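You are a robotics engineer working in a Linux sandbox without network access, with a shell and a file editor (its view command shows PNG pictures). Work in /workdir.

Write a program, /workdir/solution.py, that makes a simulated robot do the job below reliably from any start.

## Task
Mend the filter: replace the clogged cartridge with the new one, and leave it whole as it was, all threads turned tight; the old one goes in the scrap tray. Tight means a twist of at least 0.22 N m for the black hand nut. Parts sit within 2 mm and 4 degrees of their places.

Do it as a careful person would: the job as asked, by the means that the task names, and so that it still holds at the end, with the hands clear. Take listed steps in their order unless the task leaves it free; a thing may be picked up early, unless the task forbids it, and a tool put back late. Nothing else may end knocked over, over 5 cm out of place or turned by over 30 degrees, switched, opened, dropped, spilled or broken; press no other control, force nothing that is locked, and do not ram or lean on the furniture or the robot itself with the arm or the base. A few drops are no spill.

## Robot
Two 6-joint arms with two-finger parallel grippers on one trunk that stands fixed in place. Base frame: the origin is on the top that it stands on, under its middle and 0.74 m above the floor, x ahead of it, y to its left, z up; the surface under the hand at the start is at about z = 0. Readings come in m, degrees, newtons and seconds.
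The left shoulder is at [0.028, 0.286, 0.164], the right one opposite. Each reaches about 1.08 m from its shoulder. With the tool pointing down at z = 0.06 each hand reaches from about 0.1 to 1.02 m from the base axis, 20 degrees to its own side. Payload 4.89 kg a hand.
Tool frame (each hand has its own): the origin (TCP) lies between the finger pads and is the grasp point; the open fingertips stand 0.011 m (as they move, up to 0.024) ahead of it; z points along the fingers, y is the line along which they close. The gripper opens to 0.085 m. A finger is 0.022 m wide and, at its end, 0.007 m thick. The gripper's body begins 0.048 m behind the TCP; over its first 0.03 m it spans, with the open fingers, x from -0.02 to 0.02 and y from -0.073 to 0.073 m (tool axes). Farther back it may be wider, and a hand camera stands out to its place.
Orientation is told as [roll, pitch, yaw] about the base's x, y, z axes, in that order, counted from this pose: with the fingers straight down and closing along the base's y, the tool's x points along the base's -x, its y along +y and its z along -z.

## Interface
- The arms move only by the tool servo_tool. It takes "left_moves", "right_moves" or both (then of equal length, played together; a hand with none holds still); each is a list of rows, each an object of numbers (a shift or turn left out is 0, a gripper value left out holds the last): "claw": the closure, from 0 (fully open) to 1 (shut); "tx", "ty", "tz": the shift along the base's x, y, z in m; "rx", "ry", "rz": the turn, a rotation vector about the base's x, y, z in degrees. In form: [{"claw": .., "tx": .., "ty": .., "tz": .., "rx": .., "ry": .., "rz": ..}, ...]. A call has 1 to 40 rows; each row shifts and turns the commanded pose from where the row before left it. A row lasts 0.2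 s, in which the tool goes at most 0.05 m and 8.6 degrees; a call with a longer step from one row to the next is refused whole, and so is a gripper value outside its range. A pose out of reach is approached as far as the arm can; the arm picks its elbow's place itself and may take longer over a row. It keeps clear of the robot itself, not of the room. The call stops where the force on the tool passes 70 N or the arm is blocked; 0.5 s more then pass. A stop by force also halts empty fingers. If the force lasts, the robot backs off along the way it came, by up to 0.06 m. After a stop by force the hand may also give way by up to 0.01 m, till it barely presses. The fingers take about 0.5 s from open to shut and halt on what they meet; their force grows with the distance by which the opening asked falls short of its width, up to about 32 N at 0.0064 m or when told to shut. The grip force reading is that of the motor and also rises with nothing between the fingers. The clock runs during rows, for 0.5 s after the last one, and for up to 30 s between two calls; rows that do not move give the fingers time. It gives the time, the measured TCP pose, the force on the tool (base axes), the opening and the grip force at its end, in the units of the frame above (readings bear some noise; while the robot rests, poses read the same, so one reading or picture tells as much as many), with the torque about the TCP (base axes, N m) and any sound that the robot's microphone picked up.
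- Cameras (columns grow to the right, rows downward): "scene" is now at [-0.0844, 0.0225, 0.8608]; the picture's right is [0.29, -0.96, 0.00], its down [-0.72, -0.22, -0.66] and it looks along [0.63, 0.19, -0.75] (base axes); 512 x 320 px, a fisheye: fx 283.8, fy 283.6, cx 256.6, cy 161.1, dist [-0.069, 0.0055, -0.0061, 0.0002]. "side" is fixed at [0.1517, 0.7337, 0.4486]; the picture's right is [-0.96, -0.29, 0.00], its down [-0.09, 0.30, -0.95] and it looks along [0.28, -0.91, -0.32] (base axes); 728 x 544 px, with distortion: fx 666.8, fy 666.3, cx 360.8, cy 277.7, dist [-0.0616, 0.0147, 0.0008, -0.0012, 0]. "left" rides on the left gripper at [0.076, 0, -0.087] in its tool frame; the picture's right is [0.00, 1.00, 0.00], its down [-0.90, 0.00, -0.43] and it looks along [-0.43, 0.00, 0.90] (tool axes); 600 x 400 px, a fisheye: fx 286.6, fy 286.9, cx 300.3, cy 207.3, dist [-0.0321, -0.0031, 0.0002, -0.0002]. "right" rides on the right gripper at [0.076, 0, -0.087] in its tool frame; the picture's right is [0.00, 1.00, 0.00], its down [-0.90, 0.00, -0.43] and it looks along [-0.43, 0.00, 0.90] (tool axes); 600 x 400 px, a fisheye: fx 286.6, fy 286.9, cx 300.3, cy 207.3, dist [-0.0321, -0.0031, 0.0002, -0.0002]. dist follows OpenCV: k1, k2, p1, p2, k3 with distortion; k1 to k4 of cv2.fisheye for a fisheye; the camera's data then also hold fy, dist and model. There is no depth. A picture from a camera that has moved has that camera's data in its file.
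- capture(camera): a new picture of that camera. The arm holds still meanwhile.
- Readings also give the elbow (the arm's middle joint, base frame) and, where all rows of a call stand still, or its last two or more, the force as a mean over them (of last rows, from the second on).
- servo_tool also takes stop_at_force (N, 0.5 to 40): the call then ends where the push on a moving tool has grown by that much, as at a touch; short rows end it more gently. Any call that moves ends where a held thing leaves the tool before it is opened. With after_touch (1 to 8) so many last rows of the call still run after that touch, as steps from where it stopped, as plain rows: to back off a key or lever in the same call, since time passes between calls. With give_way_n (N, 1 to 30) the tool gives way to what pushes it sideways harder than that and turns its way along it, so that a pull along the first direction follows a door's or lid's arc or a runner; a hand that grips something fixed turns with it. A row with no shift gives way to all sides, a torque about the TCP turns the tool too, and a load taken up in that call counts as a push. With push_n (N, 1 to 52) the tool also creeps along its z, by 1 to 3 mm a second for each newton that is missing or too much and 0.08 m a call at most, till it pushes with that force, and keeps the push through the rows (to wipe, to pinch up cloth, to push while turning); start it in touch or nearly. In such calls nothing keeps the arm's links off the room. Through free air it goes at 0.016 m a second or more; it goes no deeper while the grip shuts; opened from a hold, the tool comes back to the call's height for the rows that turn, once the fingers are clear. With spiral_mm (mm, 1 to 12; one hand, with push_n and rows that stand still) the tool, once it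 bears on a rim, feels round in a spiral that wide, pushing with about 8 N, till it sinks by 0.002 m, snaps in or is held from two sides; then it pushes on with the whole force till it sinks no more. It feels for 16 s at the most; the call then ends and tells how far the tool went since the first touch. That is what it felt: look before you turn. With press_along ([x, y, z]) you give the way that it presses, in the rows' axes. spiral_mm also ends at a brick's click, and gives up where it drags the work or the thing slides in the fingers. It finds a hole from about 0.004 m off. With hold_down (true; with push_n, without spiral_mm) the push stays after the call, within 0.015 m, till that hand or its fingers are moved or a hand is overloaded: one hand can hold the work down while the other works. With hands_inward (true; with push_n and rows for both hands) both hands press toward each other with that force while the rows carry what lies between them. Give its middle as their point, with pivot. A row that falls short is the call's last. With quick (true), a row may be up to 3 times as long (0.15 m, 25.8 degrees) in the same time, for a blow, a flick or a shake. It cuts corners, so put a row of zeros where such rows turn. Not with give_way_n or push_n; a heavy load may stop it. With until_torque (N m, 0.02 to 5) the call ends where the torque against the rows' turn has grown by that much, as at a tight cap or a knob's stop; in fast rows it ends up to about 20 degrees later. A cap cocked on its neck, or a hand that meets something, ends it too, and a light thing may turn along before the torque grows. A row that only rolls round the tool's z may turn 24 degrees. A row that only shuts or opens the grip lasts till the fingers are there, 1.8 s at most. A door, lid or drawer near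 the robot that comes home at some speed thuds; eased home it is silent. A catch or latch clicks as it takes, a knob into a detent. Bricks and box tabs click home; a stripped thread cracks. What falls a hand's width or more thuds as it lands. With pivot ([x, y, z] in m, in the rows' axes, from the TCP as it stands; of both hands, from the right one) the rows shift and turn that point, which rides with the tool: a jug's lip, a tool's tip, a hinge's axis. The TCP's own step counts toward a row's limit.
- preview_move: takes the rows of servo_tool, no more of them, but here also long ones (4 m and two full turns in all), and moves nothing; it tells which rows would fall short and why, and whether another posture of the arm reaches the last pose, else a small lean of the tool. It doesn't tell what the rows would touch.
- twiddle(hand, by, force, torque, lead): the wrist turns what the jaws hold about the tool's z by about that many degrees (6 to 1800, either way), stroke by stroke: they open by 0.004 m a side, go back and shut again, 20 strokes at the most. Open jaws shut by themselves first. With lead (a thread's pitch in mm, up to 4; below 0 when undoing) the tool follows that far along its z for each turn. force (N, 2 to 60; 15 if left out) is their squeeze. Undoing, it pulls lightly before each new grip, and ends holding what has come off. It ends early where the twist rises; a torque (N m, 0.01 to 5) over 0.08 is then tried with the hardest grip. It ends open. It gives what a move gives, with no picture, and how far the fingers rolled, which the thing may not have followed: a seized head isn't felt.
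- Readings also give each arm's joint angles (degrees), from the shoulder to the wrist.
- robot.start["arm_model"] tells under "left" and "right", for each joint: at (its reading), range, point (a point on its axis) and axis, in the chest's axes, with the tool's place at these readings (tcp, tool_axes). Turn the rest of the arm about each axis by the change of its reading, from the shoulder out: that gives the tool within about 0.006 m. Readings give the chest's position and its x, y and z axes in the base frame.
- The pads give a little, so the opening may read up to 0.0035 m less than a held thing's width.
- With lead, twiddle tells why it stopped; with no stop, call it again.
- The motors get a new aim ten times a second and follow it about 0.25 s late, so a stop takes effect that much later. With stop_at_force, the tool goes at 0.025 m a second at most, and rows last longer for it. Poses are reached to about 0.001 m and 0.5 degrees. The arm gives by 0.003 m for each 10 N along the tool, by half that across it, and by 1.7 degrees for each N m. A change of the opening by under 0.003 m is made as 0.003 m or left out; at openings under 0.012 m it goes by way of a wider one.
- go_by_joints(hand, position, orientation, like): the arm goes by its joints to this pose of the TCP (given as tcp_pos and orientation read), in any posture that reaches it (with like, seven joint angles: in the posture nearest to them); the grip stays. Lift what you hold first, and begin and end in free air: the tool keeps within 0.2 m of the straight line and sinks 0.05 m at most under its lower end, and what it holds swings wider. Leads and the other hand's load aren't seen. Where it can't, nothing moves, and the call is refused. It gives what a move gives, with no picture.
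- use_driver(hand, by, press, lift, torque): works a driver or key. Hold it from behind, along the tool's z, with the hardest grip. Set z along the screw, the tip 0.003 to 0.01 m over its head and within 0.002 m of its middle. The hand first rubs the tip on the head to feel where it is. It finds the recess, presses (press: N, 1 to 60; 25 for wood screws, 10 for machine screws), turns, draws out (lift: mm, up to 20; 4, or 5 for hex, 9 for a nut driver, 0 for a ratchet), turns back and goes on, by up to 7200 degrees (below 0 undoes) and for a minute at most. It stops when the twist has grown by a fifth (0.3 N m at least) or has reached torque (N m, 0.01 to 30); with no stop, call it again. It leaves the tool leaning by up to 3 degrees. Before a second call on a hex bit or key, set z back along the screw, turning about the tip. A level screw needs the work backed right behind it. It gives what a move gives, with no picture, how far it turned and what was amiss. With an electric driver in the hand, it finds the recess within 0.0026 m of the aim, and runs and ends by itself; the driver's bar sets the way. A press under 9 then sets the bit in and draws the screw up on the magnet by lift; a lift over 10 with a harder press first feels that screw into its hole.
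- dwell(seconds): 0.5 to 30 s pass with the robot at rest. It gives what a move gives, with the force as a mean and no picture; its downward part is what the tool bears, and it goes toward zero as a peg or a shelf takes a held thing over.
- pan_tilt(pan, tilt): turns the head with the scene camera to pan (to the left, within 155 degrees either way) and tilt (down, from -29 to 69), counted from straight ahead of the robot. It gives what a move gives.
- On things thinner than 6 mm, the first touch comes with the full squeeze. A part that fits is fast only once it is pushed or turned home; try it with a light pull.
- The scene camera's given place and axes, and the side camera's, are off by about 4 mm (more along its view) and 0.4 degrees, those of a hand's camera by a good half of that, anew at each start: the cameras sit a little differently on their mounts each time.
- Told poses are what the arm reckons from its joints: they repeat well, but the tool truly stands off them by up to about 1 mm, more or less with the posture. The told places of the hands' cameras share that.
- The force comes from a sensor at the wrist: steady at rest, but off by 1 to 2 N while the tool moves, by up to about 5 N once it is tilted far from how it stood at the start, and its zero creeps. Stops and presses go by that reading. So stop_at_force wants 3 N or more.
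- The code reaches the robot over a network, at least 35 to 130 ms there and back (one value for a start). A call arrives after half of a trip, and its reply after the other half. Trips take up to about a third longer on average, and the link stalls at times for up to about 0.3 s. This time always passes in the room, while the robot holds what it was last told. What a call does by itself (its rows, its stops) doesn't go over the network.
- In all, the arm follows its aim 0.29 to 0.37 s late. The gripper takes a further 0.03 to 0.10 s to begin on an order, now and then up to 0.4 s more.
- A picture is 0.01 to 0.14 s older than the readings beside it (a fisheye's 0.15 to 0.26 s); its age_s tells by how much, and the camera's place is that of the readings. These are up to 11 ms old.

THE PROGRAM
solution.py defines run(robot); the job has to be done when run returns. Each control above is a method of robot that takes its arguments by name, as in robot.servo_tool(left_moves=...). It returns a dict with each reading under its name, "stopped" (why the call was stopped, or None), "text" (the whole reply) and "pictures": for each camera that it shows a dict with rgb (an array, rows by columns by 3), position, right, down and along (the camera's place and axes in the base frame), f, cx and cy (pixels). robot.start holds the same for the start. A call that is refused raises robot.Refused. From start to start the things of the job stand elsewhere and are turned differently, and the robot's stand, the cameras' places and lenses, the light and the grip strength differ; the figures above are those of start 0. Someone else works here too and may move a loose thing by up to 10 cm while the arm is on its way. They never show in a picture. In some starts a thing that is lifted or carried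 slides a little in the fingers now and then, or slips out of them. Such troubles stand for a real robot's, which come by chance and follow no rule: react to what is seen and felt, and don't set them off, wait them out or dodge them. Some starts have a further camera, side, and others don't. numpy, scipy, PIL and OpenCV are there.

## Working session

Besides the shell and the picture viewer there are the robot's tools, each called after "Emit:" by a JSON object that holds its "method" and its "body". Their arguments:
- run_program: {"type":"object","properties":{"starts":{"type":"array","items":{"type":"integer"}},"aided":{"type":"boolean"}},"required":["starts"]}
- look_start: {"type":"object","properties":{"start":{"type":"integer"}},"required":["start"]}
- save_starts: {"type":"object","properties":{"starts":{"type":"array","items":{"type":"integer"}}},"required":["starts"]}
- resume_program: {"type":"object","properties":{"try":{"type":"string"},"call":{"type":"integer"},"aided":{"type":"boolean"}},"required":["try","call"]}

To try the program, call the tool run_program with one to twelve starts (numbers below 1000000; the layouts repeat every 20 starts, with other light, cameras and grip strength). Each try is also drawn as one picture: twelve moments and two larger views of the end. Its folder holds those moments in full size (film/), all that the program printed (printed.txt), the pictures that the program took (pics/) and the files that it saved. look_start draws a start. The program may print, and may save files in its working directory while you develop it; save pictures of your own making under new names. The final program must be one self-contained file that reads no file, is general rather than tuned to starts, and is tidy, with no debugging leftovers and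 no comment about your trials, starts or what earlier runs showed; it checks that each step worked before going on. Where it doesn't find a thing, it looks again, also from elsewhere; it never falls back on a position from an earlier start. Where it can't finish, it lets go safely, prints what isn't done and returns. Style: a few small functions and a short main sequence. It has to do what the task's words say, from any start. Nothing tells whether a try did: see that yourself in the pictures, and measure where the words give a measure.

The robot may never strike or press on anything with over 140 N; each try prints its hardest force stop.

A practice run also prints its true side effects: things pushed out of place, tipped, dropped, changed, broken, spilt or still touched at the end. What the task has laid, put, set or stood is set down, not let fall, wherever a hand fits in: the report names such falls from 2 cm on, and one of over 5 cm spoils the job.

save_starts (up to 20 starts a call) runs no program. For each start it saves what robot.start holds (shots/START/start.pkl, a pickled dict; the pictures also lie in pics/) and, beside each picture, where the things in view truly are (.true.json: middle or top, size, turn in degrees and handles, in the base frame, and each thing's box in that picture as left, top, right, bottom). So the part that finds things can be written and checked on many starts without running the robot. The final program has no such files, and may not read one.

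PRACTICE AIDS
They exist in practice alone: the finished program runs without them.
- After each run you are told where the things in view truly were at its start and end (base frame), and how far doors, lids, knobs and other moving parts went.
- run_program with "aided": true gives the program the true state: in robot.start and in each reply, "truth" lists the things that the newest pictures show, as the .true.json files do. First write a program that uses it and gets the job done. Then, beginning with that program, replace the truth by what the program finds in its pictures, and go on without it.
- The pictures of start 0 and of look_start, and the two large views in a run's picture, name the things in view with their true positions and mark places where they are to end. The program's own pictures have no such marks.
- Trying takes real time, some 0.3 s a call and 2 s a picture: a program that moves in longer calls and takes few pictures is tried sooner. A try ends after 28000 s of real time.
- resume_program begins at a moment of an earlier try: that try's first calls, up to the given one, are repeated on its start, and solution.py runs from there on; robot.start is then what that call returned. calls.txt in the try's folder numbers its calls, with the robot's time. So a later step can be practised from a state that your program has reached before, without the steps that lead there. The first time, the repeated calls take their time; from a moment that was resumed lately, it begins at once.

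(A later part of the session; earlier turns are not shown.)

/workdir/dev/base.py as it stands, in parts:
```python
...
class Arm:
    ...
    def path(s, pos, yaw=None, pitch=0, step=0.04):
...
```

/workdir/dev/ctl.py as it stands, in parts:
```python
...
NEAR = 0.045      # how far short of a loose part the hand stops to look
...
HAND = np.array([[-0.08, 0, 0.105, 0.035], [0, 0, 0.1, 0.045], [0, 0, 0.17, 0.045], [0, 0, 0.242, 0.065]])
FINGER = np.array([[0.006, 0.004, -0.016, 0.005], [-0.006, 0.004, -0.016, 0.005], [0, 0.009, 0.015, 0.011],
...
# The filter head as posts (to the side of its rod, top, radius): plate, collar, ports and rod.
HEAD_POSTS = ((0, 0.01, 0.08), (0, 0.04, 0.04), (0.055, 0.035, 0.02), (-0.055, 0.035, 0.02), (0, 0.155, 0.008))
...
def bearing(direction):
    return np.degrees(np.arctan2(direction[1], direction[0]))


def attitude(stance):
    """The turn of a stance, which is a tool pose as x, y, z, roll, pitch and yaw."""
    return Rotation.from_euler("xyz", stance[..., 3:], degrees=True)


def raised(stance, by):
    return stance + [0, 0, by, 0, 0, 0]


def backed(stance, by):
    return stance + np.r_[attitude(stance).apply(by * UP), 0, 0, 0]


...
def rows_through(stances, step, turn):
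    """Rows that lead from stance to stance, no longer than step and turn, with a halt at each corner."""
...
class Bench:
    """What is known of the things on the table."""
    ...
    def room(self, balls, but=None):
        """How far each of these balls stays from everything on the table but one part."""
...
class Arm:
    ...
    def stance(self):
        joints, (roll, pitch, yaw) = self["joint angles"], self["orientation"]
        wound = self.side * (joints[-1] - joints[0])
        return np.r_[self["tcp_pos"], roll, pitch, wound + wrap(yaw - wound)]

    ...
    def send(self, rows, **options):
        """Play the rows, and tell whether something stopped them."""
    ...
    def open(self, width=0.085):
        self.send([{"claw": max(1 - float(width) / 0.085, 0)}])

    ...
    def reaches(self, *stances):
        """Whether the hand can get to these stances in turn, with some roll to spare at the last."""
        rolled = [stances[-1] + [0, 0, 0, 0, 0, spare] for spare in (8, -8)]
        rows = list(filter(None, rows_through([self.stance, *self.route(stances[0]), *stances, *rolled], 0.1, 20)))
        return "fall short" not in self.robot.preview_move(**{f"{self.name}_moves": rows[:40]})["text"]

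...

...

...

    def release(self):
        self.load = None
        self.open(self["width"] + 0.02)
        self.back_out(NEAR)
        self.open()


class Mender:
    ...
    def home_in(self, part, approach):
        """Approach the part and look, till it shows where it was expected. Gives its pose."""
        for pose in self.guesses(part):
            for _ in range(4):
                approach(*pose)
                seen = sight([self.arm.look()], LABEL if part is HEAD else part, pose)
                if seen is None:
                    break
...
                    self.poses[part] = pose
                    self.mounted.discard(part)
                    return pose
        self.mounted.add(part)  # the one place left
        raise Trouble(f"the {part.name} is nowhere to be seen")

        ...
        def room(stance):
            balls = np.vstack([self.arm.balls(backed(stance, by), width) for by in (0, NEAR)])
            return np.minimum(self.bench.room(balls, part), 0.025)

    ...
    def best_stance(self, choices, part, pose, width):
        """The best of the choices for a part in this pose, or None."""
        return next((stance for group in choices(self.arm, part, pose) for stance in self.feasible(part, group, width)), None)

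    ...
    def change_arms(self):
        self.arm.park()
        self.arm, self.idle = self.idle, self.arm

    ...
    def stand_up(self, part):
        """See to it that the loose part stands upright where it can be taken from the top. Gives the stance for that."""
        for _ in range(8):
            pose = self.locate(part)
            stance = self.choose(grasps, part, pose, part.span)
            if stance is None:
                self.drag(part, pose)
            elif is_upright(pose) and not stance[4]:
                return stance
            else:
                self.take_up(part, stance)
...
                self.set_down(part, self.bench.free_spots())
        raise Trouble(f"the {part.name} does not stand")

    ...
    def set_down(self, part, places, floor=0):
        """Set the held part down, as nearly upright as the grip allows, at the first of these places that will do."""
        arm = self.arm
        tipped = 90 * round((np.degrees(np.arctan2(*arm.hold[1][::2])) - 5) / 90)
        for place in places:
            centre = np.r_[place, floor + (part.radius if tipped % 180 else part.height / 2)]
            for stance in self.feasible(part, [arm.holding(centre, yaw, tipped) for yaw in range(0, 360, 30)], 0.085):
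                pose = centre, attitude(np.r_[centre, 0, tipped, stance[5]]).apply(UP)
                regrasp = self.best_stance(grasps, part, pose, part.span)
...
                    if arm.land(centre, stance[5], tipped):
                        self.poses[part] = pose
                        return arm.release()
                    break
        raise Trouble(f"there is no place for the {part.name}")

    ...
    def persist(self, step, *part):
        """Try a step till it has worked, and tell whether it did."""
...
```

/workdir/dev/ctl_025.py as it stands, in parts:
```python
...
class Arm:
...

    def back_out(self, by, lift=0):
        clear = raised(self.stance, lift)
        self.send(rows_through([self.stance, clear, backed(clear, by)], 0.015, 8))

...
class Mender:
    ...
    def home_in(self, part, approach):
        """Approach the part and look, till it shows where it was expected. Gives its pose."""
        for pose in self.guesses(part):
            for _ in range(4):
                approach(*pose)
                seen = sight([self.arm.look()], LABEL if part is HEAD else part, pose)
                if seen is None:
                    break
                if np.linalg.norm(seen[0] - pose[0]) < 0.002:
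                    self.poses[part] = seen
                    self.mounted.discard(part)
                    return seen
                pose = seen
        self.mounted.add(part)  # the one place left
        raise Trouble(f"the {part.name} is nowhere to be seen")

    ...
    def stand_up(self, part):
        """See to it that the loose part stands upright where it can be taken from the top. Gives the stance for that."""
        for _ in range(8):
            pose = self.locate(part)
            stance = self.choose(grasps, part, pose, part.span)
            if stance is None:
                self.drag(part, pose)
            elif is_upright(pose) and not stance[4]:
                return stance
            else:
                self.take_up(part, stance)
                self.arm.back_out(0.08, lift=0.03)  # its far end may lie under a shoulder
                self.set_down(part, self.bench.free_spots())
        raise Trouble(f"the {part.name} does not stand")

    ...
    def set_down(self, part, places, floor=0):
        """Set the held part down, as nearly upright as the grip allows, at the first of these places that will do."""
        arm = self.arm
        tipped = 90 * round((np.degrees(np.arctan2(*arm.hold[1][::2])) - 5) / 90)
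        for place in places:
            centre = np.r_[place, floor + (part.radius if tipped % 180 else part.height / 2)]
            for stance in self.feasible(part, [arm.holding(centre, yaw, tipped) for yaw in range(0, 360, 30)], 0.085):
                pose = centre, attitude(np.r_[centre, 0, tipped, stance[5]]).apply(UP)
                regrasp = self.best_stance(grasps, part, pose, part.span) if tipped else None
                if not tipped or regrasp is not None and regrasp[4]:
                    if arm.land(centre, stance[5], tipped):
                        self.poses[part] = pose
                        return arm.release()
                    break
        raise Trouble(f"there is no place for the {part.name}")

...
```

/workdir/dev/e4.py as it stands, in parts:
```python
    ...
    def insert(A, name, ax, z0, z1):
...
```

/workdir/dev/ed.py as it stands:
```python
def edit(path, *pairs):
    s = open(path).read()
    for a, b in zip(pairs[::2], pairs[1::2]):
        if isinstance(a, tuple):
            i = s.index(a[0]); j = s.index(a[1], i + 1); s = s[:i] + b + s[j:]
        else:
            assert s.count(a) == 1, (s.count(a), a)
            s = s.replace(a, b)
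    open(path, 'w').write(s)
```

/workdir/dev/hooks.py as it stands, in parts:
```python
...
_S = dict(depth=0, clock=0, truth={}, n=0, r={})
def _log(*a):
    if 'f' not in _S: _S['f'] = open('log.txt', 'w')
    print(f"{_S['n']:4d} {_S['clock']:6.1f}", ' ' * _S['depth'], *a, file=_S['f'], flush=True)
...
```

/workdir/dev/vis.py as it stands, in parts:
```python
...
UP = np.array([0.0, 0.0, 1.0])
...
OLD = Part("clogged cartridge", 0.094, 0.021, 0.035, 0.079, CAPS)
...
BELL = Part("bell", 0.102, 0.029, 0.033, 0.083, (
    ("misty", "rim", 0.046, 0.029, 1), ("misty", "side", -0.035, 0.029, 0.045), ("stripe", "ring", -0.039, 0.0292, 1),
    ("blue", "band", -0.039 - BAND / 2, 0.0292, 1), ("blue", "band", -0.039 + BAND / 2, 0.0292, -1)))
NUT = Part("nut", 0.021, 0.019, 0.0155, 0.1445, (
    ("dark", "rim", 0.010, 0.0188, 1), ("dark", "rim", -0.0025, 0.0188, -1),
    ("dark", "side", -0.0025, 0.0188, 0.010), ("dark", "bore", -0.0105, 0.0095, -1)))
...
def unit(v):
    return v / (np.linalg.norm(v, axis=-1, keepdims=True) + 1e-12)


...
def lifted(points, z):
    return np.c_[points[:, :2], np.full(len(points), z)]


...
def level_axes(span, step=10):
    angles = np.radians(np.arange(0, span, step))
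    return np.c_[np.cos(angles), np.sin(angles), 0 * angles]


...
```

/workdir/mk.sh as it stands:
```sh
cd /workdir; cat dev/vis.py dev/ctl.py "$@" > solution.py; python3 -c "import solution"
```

```bash
cd /workdir && cp dev/ctl.py dev/ctl_025.py && python3 - <<'EOF'
import sys; sys.path.insert(0, 'dev')
from ed import edit
edit('dev/ctl.py',
('FINGER = np.array(', '# The filter head as posts'), '''FINGER = np.array([[0.006, 0.004, -0.016, 0.005], [-0.006, 0.004, -0.016, 0.005], [0, 0.009, 0.015, 0.011],
                   [0, 0.016, 0.045, 0.02], [0, 0.013, 0.07, 0.023]])
# Things to keep clear of are posts (x, y, top, radius): the feet of the robot's mast and arms, the ground
# that is hard to reach round them, and whatever stands beside the work area.
FIXTURES = [(0, 0, 0.11, 0.055), (0, 0, 0, 0.14)] + [post for side in (1, -1) for post in (
    (0.06, 0.42 * side, 0.25, 0.09), (0.06, 0.42 * side, 0, 0.23), (0.35, 0.97 * side, 0.15, 0.5))]
''',
'''                if np.linalg.norm(seen[0] - pose[0]) < 0.002:
                    self.poses[part] = seen
                    self.mounted.discard(part)
                    return seen
                pose = seen
''', '''                shift = (seen[0] - pose[0]) * [1, 1, 0]  # a single view tells the height poorly
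                pose = pose[0] + shift, seen[1]
                if np.linalg.norm(shift) < 0.002:
                    self.poses[part] = pose
                    self.mounted.discard(part)
                    return pose
''',
'''                regrasp = self.best_stance(grasps, part, pose, part.span) if tipped else None
                if not tipped or regrasp is not None and regrasp[4]:
''', '''                regrasp = self.best_stance(grasps, part, pose, part.span)
                if regrasp is not None and bool(regrasp[4]) == bool(tipped):
''',
'''                self.arm.back_out(0.08, lift=0.03)  # its far end may lie under a shoulder
''', '''                self.arm.draw_out()
''',
('    def back_out(self, by, lift=0):', '    def release(self):'), '''    def back_out(self, by):
        self.send(rows_through([self.stance, backed(self.stance, by)], 0.015, 8))

    def draw_out(self):
        """Lift the load and draw it back as far as the arm allows, since its far end may lie under a shoulder."""
        clear = raised(self.stance, 0.03)
        self.move(clear, backed(clear, 0.08 if self.reaches(backed(clear, 0.08)) else NEAR), step=0.015)

''')
EOF
cat > dev/x_plan.py <<'EOF'

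# ---- planning practice with a make-believe part ----
def _episodes(robot):
    global sight
    m = Mender(robot); m.persist(m.prepare)
    rng = np.random.default_rng(int(abs(robot.start['left_tcp_pos'][0]) * 1e4) + int(robot.start['pictures']['left']['f'] * 100))
    out = open('x.txt', 'w'); V = {}
    Arm.look = lambda self, rows=None: None
    Arm.check_hold = lambda self: None
    Arm.grip = lambda self, part: self.open(2 * part.radius)
    sight = lambda views, part, pose, least=0: V['pose']
    Mender.guesses = lambda self, part: iter([V['pose']])
    release, drag, land = Arm.release, Mender.drag, Arm.land
    def _release(self):
        if self.load:
            R = attitude(self.stance); c, a = self['tcp_pos'] + R.apply(self.hold[0]), R.apply(self.hold[1]); p = self.load
            V['pose'] = (np.r_[c[:2] + rng.normal(0, .003, 2), p.radius], unit(a * [1, 1, 0])) if abs(a[2]) < .9 else (np.r_[c[:2], p.height / 2], UP * np.sign(a[2]))
            V['ev'].append(f"{self.name[0]}:set{(V['pose'][0][:2] * 1000).round().astype(int)}{'UD'[int(a[2] < 0)] if abs(a[2]) > .9 else 'L%d' % bearing(a)}")
        elif V.get('drag') is not None and self.stance[2] < .14:
            V['pose'] = (V['pose'][0] + V['shift'], V['pose'][1]); V['ev'].append(f"{self.name[0]}:drag{(V['pose'][0][:2] * 1000).round().astype(int)}")
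        release(self)
    def _drag(self, part, pose):
        V['drag'] = 1
        try: drag(self, part, pose)
        finally: V['drag'] = None
    move = Arm.move
    def _move(self, *s, **k):
        if k.get('stop_at_force') == 15: V['shift'] = (s[0] - self.stance)[:3] * [1, 1, 0]
        move(self, *s, **k)
    recover = Mender.recover
    def _recover(self): V['ev'].append('!'); recover(self)
    Arm.release, Mender.drag, Arm.move, Mender.recover = _release, _drag, _move, _recover
    Arm.feel = lambda self, stance: self.send(rows_through([self.stance, raised(stance, .01)], 0.005, 8), stop_at_force=4)
    for ep in range(EPISODES):
        part = BELL if rng.random() < .6 else OLD if rng.random() < .6 else NUT
        while True:
            u = rng.random()
            axis = UP if u < .12 else -UP if u < (.7 if part is NUT else .17) else level_axes(360, 1)[rng.integers(360)]
            c = np.r_[rng.uniform((.03, -.36), (.5, .36)), part.radius if abs(axis[2]) < .5 else part.height / 2]
            pts = c + np.outer(np.linspace(-.4, .4, 5), axis * [1, 1, 0]) * part.height
            hard = not (.2 < c[0] < .42 and abs(c[1]) < .2)
            if m.bench.room(np.c_[lifted(pts, 0.004), 0 * pts[:, 0]]).min() > 0.003 and m.bench.room(np.c_[lifted(pts, part.radius), 0 * pts[:, 0]]).min() > .8 * part.radius and (c[0] < .2 or rng.random() < .4) and (abs(c[1]) < .25 or rng.random() < .4): break
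        V.update(pose=(c, axis), ev=[]); m.mishaps.clear(); t = _S['clock']; n = _S['n']
        _log('#### episode', ep, part.name, c * 1000, axis)
        ok = m.persist(lambda: m.stand_up(part))
        print(ep, n, 'OK ' if ok else 'BAD', part.name[:4], (c[:2] * 1000).round().astype(int), 'UD'[int(axis[2] < 0)] if abs(axis[2]) > .9 else 'L%d' % bearing(axis), '%ds' % (_S['clock'] - t), *V['ev'], file=out, flush=True)
        m.arm.load = None; m.poses.pop(part, None); m.mounted.update((NUT, BELL, OLD))
        with suppress(Trouble): m.arm.open()
        if not ok or rng.random() < .3:
            for _ in range(3):
                with suppress(Trouble): m.change_arms(); break
class _Keep(set):
    def discard(self, x): pass
_bi = Bench.__init__
def _binit(self): _bi(self); self.mounted = _Keep(self.mounted)
Bench.__init__ = _binit
EPISODES = 18
_run = _episodes
EOF
sh mk.sh dev/hooks.py dev/x_plan.py
```

```text
(no output)
```

Emit:
{"method": "run_program", "body": {"starts": [0,1,2,3,6,7,9,11,25,28], "aided": true}}

```text
start 0: the program ran to its end; ended at 1622 s after 716 calls; force stops 0; side effects: none; picture: runs/026_start0/film.png
truly, at the start (base frame, m): water filter head middle [0.34, -0.03, 0.076], turned -120.0 degrees; new cartridge middle [0.286, 0.186, 0.057], turned -109.0 degrees; clear filter bell middle [0.34, -0.03, 0.083], turned -120.0 degrees; black hand nut middle [0.34, -0.03, 0.144], turned -120.0 degrees; clogged cartridge middle [0.34, -0.03, 0.079], turned -120.0 degrees; scrap tray top [0.304, -0.216, 0.003], turned -91.0 degrees; water filter leaflet middle [0.565, 0.012, 0.133], turned -92.0 degrees; scrap tray middle [0.304, -0.216, 0.015], turned -91.0 degrees; small green board middle [0.297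, 0.189, 0.005], turned -97.0 degrees
truly, at the end (base frame, m): water filter head middle [0.34, -0.03, 0.076], turned -120.0 degrees; new cartridge middle [0.286, 0.186, 0.057], turned -109.0 degrees; clear filter bell middle [0.34, -0.03, 0.083], turned -120.0 degrees; black hand nut middle [0.34, -0.03, 0.144], turned -120.0 degrees; clogged cartridge middle [0.34, -0.03, 0.079], turned -120.0 degrees; scrap tray top [0.304, -0.216, 0.003], turned -91.0 degrees; scrap tray middle [0.304, -0.216, 0.015], turned -91.0 degrees; small green board middle [0.297, 0.189, 0.005], turned -97.0 degrees; water filter leaflet middle [0.565, 0.012, 0.133], turned -92.0 degrees
Setback: the bell is out of reach.
Setback: the bell is out of reach.
Setback: the bell is out of reach.
Setback: the bell is out of reach.
Setback: the bell is out of reach.
Setback: the bell is out of reach.
Setback: the bell is out of reach.
Setback: the bell is out of reach.
Setback: the bell is out of reach.
Setback: the bell is out of reach.
Setback: the clogged cartridge is out of reach.
Setback: the clogged cartridge is out of reach.
Setback: the clogged cartridge is out of reach.
Setback: the clogged cartridge is out of reach.
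Setback: the clogged cartridge is out of reach.
Setback: the clogged cartridge is out of reach.
Setback: the clogged cartridge is out of reach.
Setback: the clogged cartridge is out of reach.
Setback: the clogged cartridge is out of reach.
Setback: the clogged cartridge is out of reach.

start 1: the program ran to its end; ended at 1324 s after 1334 calls; force stops 0; side effects: none; picture: runs/026_start1/film.png
truly, at the start (base frame, m): water filter head middle [0.356, -0.036, 0.076], turned -138.0 degrees; new cartridge middle [0.271, 0.211, 0.057], turned -55.0 degrees; clear filter bell middle [0.356, -0.036, 0.083], turned -138.0 degrees; black hand nut middle [0.356, -0.036, 0.144], turned -138.0 degrees; clogged cartridge middle [0.356, -0.036, 0.079], turned -138.0 degrees; scrap tray top [0.312, -0.25, 0.003], turned -110.0 degrees; water filter leaflet middle [0.568, 0.058, 0.133], turned -91.0 degrees; scrap tray middle [0.312, -0.25, 0.015], turned -110.0 degrees; small green board middle [0.313, 0.219, 0.005], turned -89.0 degrees
truly, at the end (base frame, m): water filter head middle [0.356, -0.036, 0.076], turned -138.0 degrees; new cartridge middle [0.271, 0.211, 0.057], turned -55.0 degrees; clear filter bell middle [0.356, -0.036, 0.083], turned -138.0 degrees; black hand nut middle [0.356, -0.036, 0.144], turned -138.0 degrees; clogged cartridge middle [0.356, -0.036, 0.079], turned -138.0 degrees; scrap tray top [0.312, -0.25, 0.003], turned -110.0 degrees; small green board middle [0.313, 0.219, 0.005], turned -89.0 degrees
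its aim.
Setback: the right hand fell short of its aim.
Setback: the right hand fell short of its aim.
Setback: the right hand fell short of its aim.
Setback: the right hand fell short of its aim.
Setback: the right hand fell short of its aim.
Setback: the right hand fell short of its aim.
Setback: the right hand fell short of its aim.
Setback: the right hand fell short of its aim.
Setback: the right hand fell short of its aim.
Setback: the right hand fell short of its aim.
Setback: the right hand fell short of its aim.
Setback: the right hand fell short of its aim.
Setback: the right hand fell short of its aim.
Setback: the right hand fell short of its aim.
Setback: the right hand fell short of its aim.
Setback: the right hand fell short of its aim.
Setback: the right hand fell short of its aim.
Setback: the right hand fell short of its aim.
Setback: the right hand fell short of its aim.
Setback: the right hand fell short of its aim.
Setback: the right hand fell short of its aim.
Setback: the right hand fell short of its aim.
Setback: the right hand fell short of its aim.
Setback: the right hand fell short of its aim.
Setback: the right hand fell short of its aim.
Setback: the right hand fell short of its aim.
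Setback: the right hand fell short of its aim.
Setback: the right hand fell short of its aim.
Setback: the right hand fell short of its aim.
Setback: the right hand fell short of its aim.
Setback: the right hand fell short of its aim.
Setback: the right hand fell short of its aim.
Setback: the right hand fell short of its aim.
Setback: the right hand fell short of its aim.
Setback: the right hand fell short of its aim.
Setback: the right hand fell short of its aim.
Setback: the right hand fell short of its aim.
Setback: the right hand fell short of its aim.
Setback: the right hand fell short of its aim.
Setback: the right hand fell short of its aim.
Setback: the right hand fell short of its aim.
Setback: the right hand fell short of its aim.
Setback: the right hand fell short of its aim.
Setback: the right hand fell short of its aim.
Setback: the right hand fell short of its aim.
Setback: the right hand fell short of its aim.
Setback: the right hand fell short of its aim.
Setback: the right hand fell short of its aim.
Setback: the right hand fell short of its aim.
Setback: the right hand fell short of its aim.
Setback: the right hand fell short of its aim.
Setback: the right hand fell short of its aim.
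Setback: the right hand fell short of its aim.

start 2: the program ran to its end; ended at 1946 s after 1588 calls; force stops 0; side effects: none; picture: runs/026_start2/film.png
truly, at the start (base frame, m): water filter head middle [0.236, -0.066, 0.076], turned -61.0 degrees; new cartridge middle [0.373, 0.081, 0.057], turned 47.0 degrees; clear filter bell middle [0.236, -0.066, 0.083], turned -61.0 degrees; black hand nut middle [0.236, -0.066, 0.144], turned -61.0 degrees; clogged cartridge middle [0.236, -0.066, 0.079], turned -61.0 degrees; scrap tray top [0.371, -0.302, 0.003], turned -63.0 degrees; water filter leaflet middle [0.614, 0.093, 0.133], turned -94.0 degrees; tall coffee glass middle [0.485, -0.67, 0.066], turned -90.0 degrees; glass holder middle [0.39, -0.647, 0.035], turned -90.0 degrees; white serving board middle [0.365, -0.65, 0.005], turned -90.0 degrees; small green board middle [0.34, 0.16, 0.005], turned -90.0 degrees
truly, at the end (base frame, m): water filter head middle [0.236, -0.066, 0.076], turned -61.0 degrees; new cartridge middle [0.373, 0.081, 0.057], turned 47.0 degrees; clear filter bell middle [0.236, -0.066, 0.083], turned -61.0 degrees; black hand nut middle [0.236, -0.066, 0.144], turned -61.0 degrees; clogged cartridge middle [0.236, -0.066, 0.079], turned -61.0 degrees; scrap tray top [0.371, -0.302, 0.003], turned -63.0 degrees; water filter leaflet middle [0.614, 0.093, 0.133], turned -94.0 degrees; small green board middle [0.34, 0.16, 0.005], turned -90.0 degrees; scrap tray middle [0.371, -0.302, 0.015], turned -63.0 degrees
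Setback: the bell is out of reach.
Setback: the bell is out of reach.
Setback: the bell is out of reach.
Setback: the bell is out of reach.
Setback: the bell is out of reach.
Setback: the bell is out of reach.
Setback: the bell is out of reach.
Setback: the bell is out of reach.
Setback: the bell is out of reach.
Setback: the bell is out of reach.
Setback: the bell is out of reach.
Setback: the bell is out of reach.
Setback: the bell is out of reach.
Setback: the bell is out of reach.
Setback: the bell is out of reach.
Setback: the bell is out of reach.
Setback: the bell is out of reach.
Setback: the bell is out of reach.
Setback: the bell is out of reach.
Setback: the bell is out of reach.

start 3: the program ran to its end; ended at 1836 s after 2017 calls; force stops 0; side effects: none; picture: runs/026_start3/film.png
truly, at the start (base frame, m): water filter head middle [0.264, 0.037, 0.076], turned -87.0 degrees; new cartridge middle [0.32, 0.246, 0.057], turned -22.0 degrees; clear filter bell middle [0.264, 0.037, 0.083], turned -87.0 degrees; black hand nut middle [0.264, 0.037, 0.144], turned -87.0 degrees; clogged cartridge middle [0.264, 0.037, 0.079], turned -87.0 degrees; scrap tray top [0.323, -0.19, 0.003], turned -84.0 degrees; water filter leaflet middle [0.552, 0.1, 0.133], turned -93.0 degrees; scrap tray middle [0.323, -0.19, 0.015], turned -84.0 degrees; small green board middle [0.289, 0.258, 0.005], turned -103.0 degrees
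truly, at the end (base frame, m): water filter head middle [0.264, 0.037, 0.076], turned -87.0 degrees; new cartridge middle [0.32, 0.246, 0.057], turned -22.0 degrees; clear filter bell middle [0.264, 0.037, 0.083], turned -87.0 degrees; black hand nut middle [0.264, 0.037, 0.144], turned -87.0 degrees; clogged cartridge middle [0.264, 0.037, 0.079], turned -87.0 degrees; scrap tray top [0.323, -0.19, 0.003], turned -84.0 degrees; scrap tray middle [0.323, -0.19, 0.015], turned -84.0 degrees; water filter leaflet middle [0.552, 0.1, 0.133], turned -93.0 degrees; tall coffee glass middle [0.435, -0.57, 0.066], turned -90.0 degrees
Setback: the bell is out of reach.
Setback: the bell is out of reach.
Setback: the bell is out of reach.
Setback: the bell is out of reach.
Setback: the bell is out of reach.
Setback: the bell is out of reach.
Setback: the bell is out of reach.
Setback: the bell is out of reach.
Setback: the bell is out of reach.
Setback: the bell is out of reach.
Setback: the left hand fell short of its aim.
Setback: there is no place for the bell.
Setback: there is no place for the bell.
Setback: there is no place for the bell.
Setback: there is no place for the bell.
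Setback: there is no place for the bell.
Setback: there is no place for the bell.
Setback: there is no place for the bell.
Setback: there is no place for the bell.
Setback: there is no place for the bell.
Setback: there is no place for the bell.

start 6: the program ran to its end; ended at 1819 s after 1233 calls; force stops 0; side effects: none; picture: runs/026_start6/film.png
truly, at the start (base frame, m): water filter head middle [0.312, 0.042, 0.076], turned -126.0 degrees; new cartridge middle [0.314, 0.24, 0.057], turned -52.0 degrees; clear filter bell middle [0.312, 0.042, 0.083], turned -126.0 degrees; black hand nut middle [0.312, 0.042, 0.144], turned -126.0 degrees; clogged cartridge middle [0.312, 0.042, 0.079], turned -126.0 degrees; scrap tray top [0.351, -0.179, 0.003], turned -88.0 degrees; water filter leaflet middle [0.596, 0.123, 0.133], turned -82.0 degrees; scrap tray middle [0.351, -0.179, 0.015], turned -88.0 degrees; small green board middle [0.349, 0.256, 0.005], turned -77.0 degrees
truly, at the end (base frame, m): water filter head middle [0.312, 0.042, 0.076], turned -126.0 degrees; new cartridge middle [0.314, 0.24, 0.057], turned -52.0 degrees; clear filter bell middle [0.312, 0.042, 0.083], turned -126.0 degrees; black hand nut middle [0.312, 0.042, 0.144], turned -126.0 degrees; clogged cartridge middle [0.312, 0.042, 0.079], turned -126.0 degrees; scrap tray top [0.351, -0.179, 0.003], turned -88.0 degrees; scrap tray middle [0.351, -0.179, 0.015], turned -88.0 degrees; small green board middle [0.349, 0.256, 0.005], turned -77.0 degrees; tall coffee glass middle [0.485, -0.57, 0.066], turned -90.0 degrees; water filter leaflet middle [0.596, 0.123, 0.133], turned -82.0 degrees
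Setback: the bell is out of reach.
Setback: the bell is out of reach.
Setback: the bell is out of reach.
Setback: the bell is out of reach.
Setback: the bell is out of reach.
Setback: the bell is out of reach.
Setback: the bell is out of reach.
Setback: the bell is out of reach.
Setback: the bell is out of reach.
Setback: the bell is out of reach.
Setback: the left hand fell short of its aim.
Setback: the right hand fell short of its aim.
Setback: the nut is out of reach.
Setback: the nut is out of reach.
Setback: the nut is out of reach.
Setback: the nut is out of reach.
Setback: the nut is out of reach.
Setback: the nut is out of reach.
Setback: the nut is out of reach.
Setback: the nut is out of reach.
Setback: the nut is out of reach.
Setback: the nut is out of reach.

start 7: the program ran to its end; ended at 1516 s after 1586 calls; force stops 0; side effects: none; picture: runs/026_start7/film.png
truly, at the start (base frame, m): water filter head middle [0.404, 0.003, 0.076], turned -107.0 degrees; new cartridge middle [0.39, 0.173, 0.057], turned 77.0 degrees; clear filter bell middle [0.404, 0.003, 0.083], turned -107.0 degrees; black hand nut middle [0.404, 0.003, 0.144], turned -107.0 degrees; clogged cartridge middle [0.404, 0.003, 0.079], turned -107.0 degrees; scrap tray top [0.338, -0.225, 0.003], turned -74.0 degrees; water filter leaflet middle [0.619, 0.046, 0.133], turned -88.0 degrees; small green board middle [0.346, 0.213, 0.005], turned -97.0 degrees; scrap tray middle [0.338, -0.225, 0.015], turned -74.0 degrees
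truly, at the end (base frame, m): water filter head middle [0.406, 0.001, 0.076], turned -105.0 degrees; new cartridge middle [0.39, 0.173, 0.057], turned 77.0 degrees; clear filter bell middle [0.406, 0.001, 0.083], turned -105.0 degrees; black hand nut middle [0.406, 0.001, 0.145], turned -105.0 degrees; clogged cartridge middle [0.406, 0.001, 0.079], turned -105.0 degrees; scrap tray top [0.338, -0.225, 0.003], turned -74.0 degrees
Setback: the left hand fell short of its aim.
Setback: the left hand fell short of its aim.
Setback: the left hand fell short of its aim.
Setback: the nut is out of reach.
Setback: the nut is out of reach.
Setback: the nut is out of reach.
Setback: the nut is out of reach.
Setback: the nut is out of reach.
Setback: the nut is out of reach.
Setback: the nut is out of reach.
Setback: the nut is out of reach.
Setback: the nut is out of reach.
Setback: the nut is out of reach.
Setback: the clogged cartridge is out of reach.
Setback: the clogged cartridge is out of reach.
Setback: the clogged cartridge is out of reach.
Setback: the clogged cartridge is out of reach.
Setback: the clogged cartridge is out of reach.
Setback: the clogged cartridge is out of reach.
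Setback: the clogged cartridge is out of reach.
Setback: the clogged cartridge is out of reach.
Setback: the clogged cartridge is out of reach.
Setback: the clogged cartridge is out of reach.

start 9: the program ran to its end; ended at 1965 s after 2630 calls; force stops 0; side effects: none; picture: runs/026_start9/film.png
truly, at the start (base frame, m): water filter head middle [0.244, 0.007, 0.076], turned -104.0 degrees; new cartridge middle [0.329, 0.186, 0.057], turned -146.0 degrees; clear filter bell middle [0.244, 0.007, 0.083], turned -104.0 degrees; black hand nut middle [0.244, 0.007, 0.144], turned -104.0 degrees; clogged cartridge middle [0.244, 0.007, 0.079], turned -104.0 degrees; scrap tray top [0.312, -0.2, 0.003], turned -100.0 degrees; water filter leaflet middle [0.558, 0.093, 0.133], turned -85.0 degrees; small green board middle [0.292, 0.229, 0.005], turned -88.0 degrees; scrap tray middle [0.312, -0.2, 0.015], turned -100.0 degrees
truly, at the end (base frame, m): water filter head middle [0.244, 0.007, 0.076], turned -104.0 degrees; new cartridge middle [0.329, 0.186, 0.057], turned -146.0 degrees; clear filter bell middle [0.244, 0.007, 0.083], turned -104.0 degrees; black hand nut middle [0.244, 0.007, 0.144], turned -104.0 degrees; clogged cartridge middle [0.244, 0.007, 0.079], turned -104.0 degrees; scrap tray top [0.309, -0.198, 0.003], turned -100.0 degrees; water filter leaflet middle [0.558, 0.093, 0.133], turned -85.0 degrees; scrap tray middle [0.309, -0.198, 0.015], turned -100.0 degrees; small green board middle [0.292, 0.229, 0.005], turned -88.0 degrees; tall coffee glass middle [0.435, -0.57, 0.066], turned -90.0 degrees
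Setback: there is no place for the clogged cartridge.
Setback: there is no place for the clogged cartridge.
Setback: there is no place for the clogged cartridge.
Setback: there is no place for the clogged cartridge.
Setback: there is no place for the clogged cartridge.
Setback: there is no place for the clogged cartridge.
Setback: there is no place for the clogged cartridge.
Setback: there is no place for the clogged cartridge.
Setback: there is no place for the clogged cartridge.
Setback: there is no place for the clogged cartridge.
Setback: the nut is out of reach.
Setback: the nut is out of reach.
Setback: the nut is out of reach.
Setback: the nut is out of reach.
Setback: the nut is out of reach.
Setback: the nut is out of reach.
Setback: the nut is out of reach.
Setback: the nut is out of reach.
Setback: the nut is out of reach.
Setback: the nut is out of reach.

start 11: the program ran to its end; ended at 1401 s after 1887 calls; force stops 0; side effects: none; picture: runs/026_start11/film.png
truly, at the start (base frame, m): water filter head middle [0.352, 0.073, 0.076], turned -73.0 degrees; new cartridge middle [0.289, 0.292, 0.057], turned 24.0 degrees; clear filter bell middle [0.352, 0.073, 0.083], turned -73.0 degrees; black hand nut middle [0.352, 0.073, 0.144], turned -73.0 degrees; clogged cartridge middle [0.352, 0.073, 0.079], turned -73.0 degrees; scrap tray top [0.327, -0.144, 0.003], turned -112.0 degrees; water filter leaflet middle [0.544, 0.189, 0.133], turned -89.0 degrees; scrap tray middle [0.327, -0.144, 0.015], turned -112.0 degrees
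truly, at the end (base frame, m): water filter head middle [0.352, 0.073, 0.076], turned -73.0 degrees; new cartridge middle [0.289, 0.292, 0.057], turned 24.0 degrees; clear filter bell middle [0.352, 0.073, 0.083], turned -73.0 degrees; black hand nut middle [0.352, 0.073, 0.144], turned -73.0 degrees; clogged cartridge middle [0.352, 0.073, 0.079], turned -73.0 degrees; scrap tray top [0.327, -0.144, 0.003], turned -112.0 degrees; water filter leaflet middle [0.544, 0.189, 0.133], turned -89.0 degrees; tall coffee glass middle [0.435, -0.52, 0.066], turned -90.0 degrees
Setback: there is no place for the bell.
Setback: there is no place for the bell.
Setback: there is no place for the bell.
Setback: there is no place for the bell.
Setback: there is no place for the bell.
Setback: there is no place for the bell.
Setback: there is no place for the bell.
Setback: there is no place for the bell.
Setback: there is no place for the bell.
Setback: there is no place for the bell.

start 25: the program ran to its end; ended at 1748 s after 1252 calls; force stops 0; side effects: none; picture: runs/026_start25/film.png
truly, at the start (base frame, m): water filter head middle [0.332, 0.096, 0.076], turned -83.0 degrees; new cartridge middle [0.141, 0.197, 0.021], turned -12.0 degrees; clear filter bell middle [0.332, 0.096, 0.083], turned -83.0 degrees; black hand nut middle [0.332, 0.096, 0.144], turned -83.0 degrees; clogged cartridge middle [0.332, 0.096, 0.079], turned -83.0 degrees; scrap tray top [0.345, -0.083, 0.003], turned -95.0 degrees; water filter leaflet middle [0.608, 0.137, 0.133], turned -92.0 degrees; small green board middle [0.34, 0.31, 0.005], turned -90.0 degrees; scrap tray middle [0.345, -0.083, 0.015], turned -95.0 degrees
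truly, at the end (base frame, m): water filter head middle [0.332, 0.096, 0.076], turned -83.0 degrees; new cartridge middle [0.141, 0.197, 0.021], turned -12.0 degrees; clear filter bell middle [0.332, 0.096, 0.083], turned -83.0 degrees; black hand nut middle [0.332, 0.096, 0.144], turned -83.0 degrees; clogged cartridge middle [0.332, 0.096, 0.079], turned -83.0 degrees; scrap tray top [0.345, -0.083, 0.003], turned -95.0 degrees; scrap tray middle [0.345, -0.083, 0.015], turned -95.0 degrees; glass holder middle [0.39, -0.497, 0.035], turned -90.0 degrees; tall coffee glass middle [0.485, -0.52, 0.066], turned -90.0 degrees; blue saucer middle [0.27, -0.5, 0.018], turned -90.0 degrees; white serving board middle [0.365, -0.5, 0.005], turned -90.0 degrees; water filter leaflet middle [0.608, 0.137, 0.133], turned -92.0 degrees
Setback: the clogged cartridge is out of reach.
Setback: the clogged cartridge is out of reach.
Setback: the clogged cartridge is out of reach.
Setback: the clogged cartridge is out of reach.
Setback: the clogged cartridge is out of reach.
Setback: the clogged cartridge is out of reach.
Setback: the clogged cartridge is out of reach.
Setback: the clogged cartridge is out of reach.
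Setback: the clogged cartridge is out of reach.
Setback: the clogged cartridge is out of reach.

start 28: the program ran to its end; ended at 1875 s after 1397 calls; force stops 0; side effects: none; picture: runs/026_start28/film.png
truly, at the start (base frame, m): water filter head middle [0.411, 0.025, 0.076], turned -123.0 degrees; new cartridge middle [0.248, 0.099, 0.021], turned -4.0 degrees; clear filter bell middle [0.411, 0.025, 0.083], turned -123.0 degrees; black hand nut middle [0.411, 0.025, 0.144], turned -123.0 degrees; clogged cartridge middle [0.411, 0.025, 0.079], turned -123.0 degrees; scrap tray top [0.37, -0.205, 0.003], turned -107.0 degrees; water filter leaflet middle [0.618, 0.138, 0.133], turned -92.0 degrees; scrap tray middle [0.37, -0.205, 0.015], turned -107.0 degrees; small green board middle [0.337, 0.252, 0.005], turned -96.0 degrees
truly, at the end (base frame, m): water filter head middle [0.411, 0.025, 0.076], turned -123.0 degrees; new cartridge middle [0.247, 0.096, 0.02], turned -4.0 degrees; clear filter bell middle [0.411, 0.025, 0.083], turned -123.0 degrees; black hand nut middle [0.411, 0.025, 0.144], turned -123.0 degrees; clogged cartridge middle [0.411, 0.025, 0.079], turned -123.0 degrees; scrap tray top [0.37, -0.205, 0.003], turned -107.0 degrees; water filter leaflet middle [0.618, 0.138, 0.133], turned -92.0 degrees; tall coffee glass middle [0.485, -0.57, 0.066], turned -90.0 degrees
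truly, parts that move: cake box lid turns from 90 (shut) to 0 (open) degrees: 0 at the start, 0 to 0 on the way, 0 at the end; cake box right lid wing turns from 90 (shut) to 0 (open) degrees: 0 at the start, 0 to 0 on the way, 0 at the end; cake box left lid wing turns from 90 (shut) to 0 (open) degrees: 0 at the start, 0 to 0 on the way, 0 at the end
Setback: the clogged cartridge is out of reach.
Setback: the clogged cartridge is out of reach.
Setback: the clogged cartridge is out of reach.
Setback: the clogged cartridge is out of reach.
Setback: the clogged cartridge is out of reach.
Setback: the clogged cartridge is out of reach.
Setback: the clogged cartridge is out of reach.
Setback: the clogged cartridge is out of reach.
Setback: the clogged cartridge is out of reach.
Setback: the clogged cartridge is out of reach.
Setback: the clogged cartridge is out of reach.
Setback: the clogged cartridge is out of reach.
Setback: the clogged cartridge is out of reach.
Setback: the clogged cartridge is out of reach.
Setback: the clogged cartridge is out of reach.
Setback: the clogged cartridge is out of reach.
Setback: the clogged cartridge is out of reach.
Setback: the clogged cartridge is out of reach.
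Setback: the clogged cartridge is out of reach.
Setback: the clogged cartridge is out of reach.
Setback: the clogged cartridge is out of reach.
Setback: the clogged cartridge is out of reach.
Setback: the clogged cartridge is out of reach.
Setback: the clogged cartridge is out of reach.
Setback: the clogged cartridge is out of reach.
Setback: the clogged cartridge is out of reach.
Setback: the clogged cartridge is out of reach.
Setback: the clogged cartridge is out of reach.
Setback: the clogged cartridge is out of reach.
Setback: the clogged cartridge is out of reach.
```

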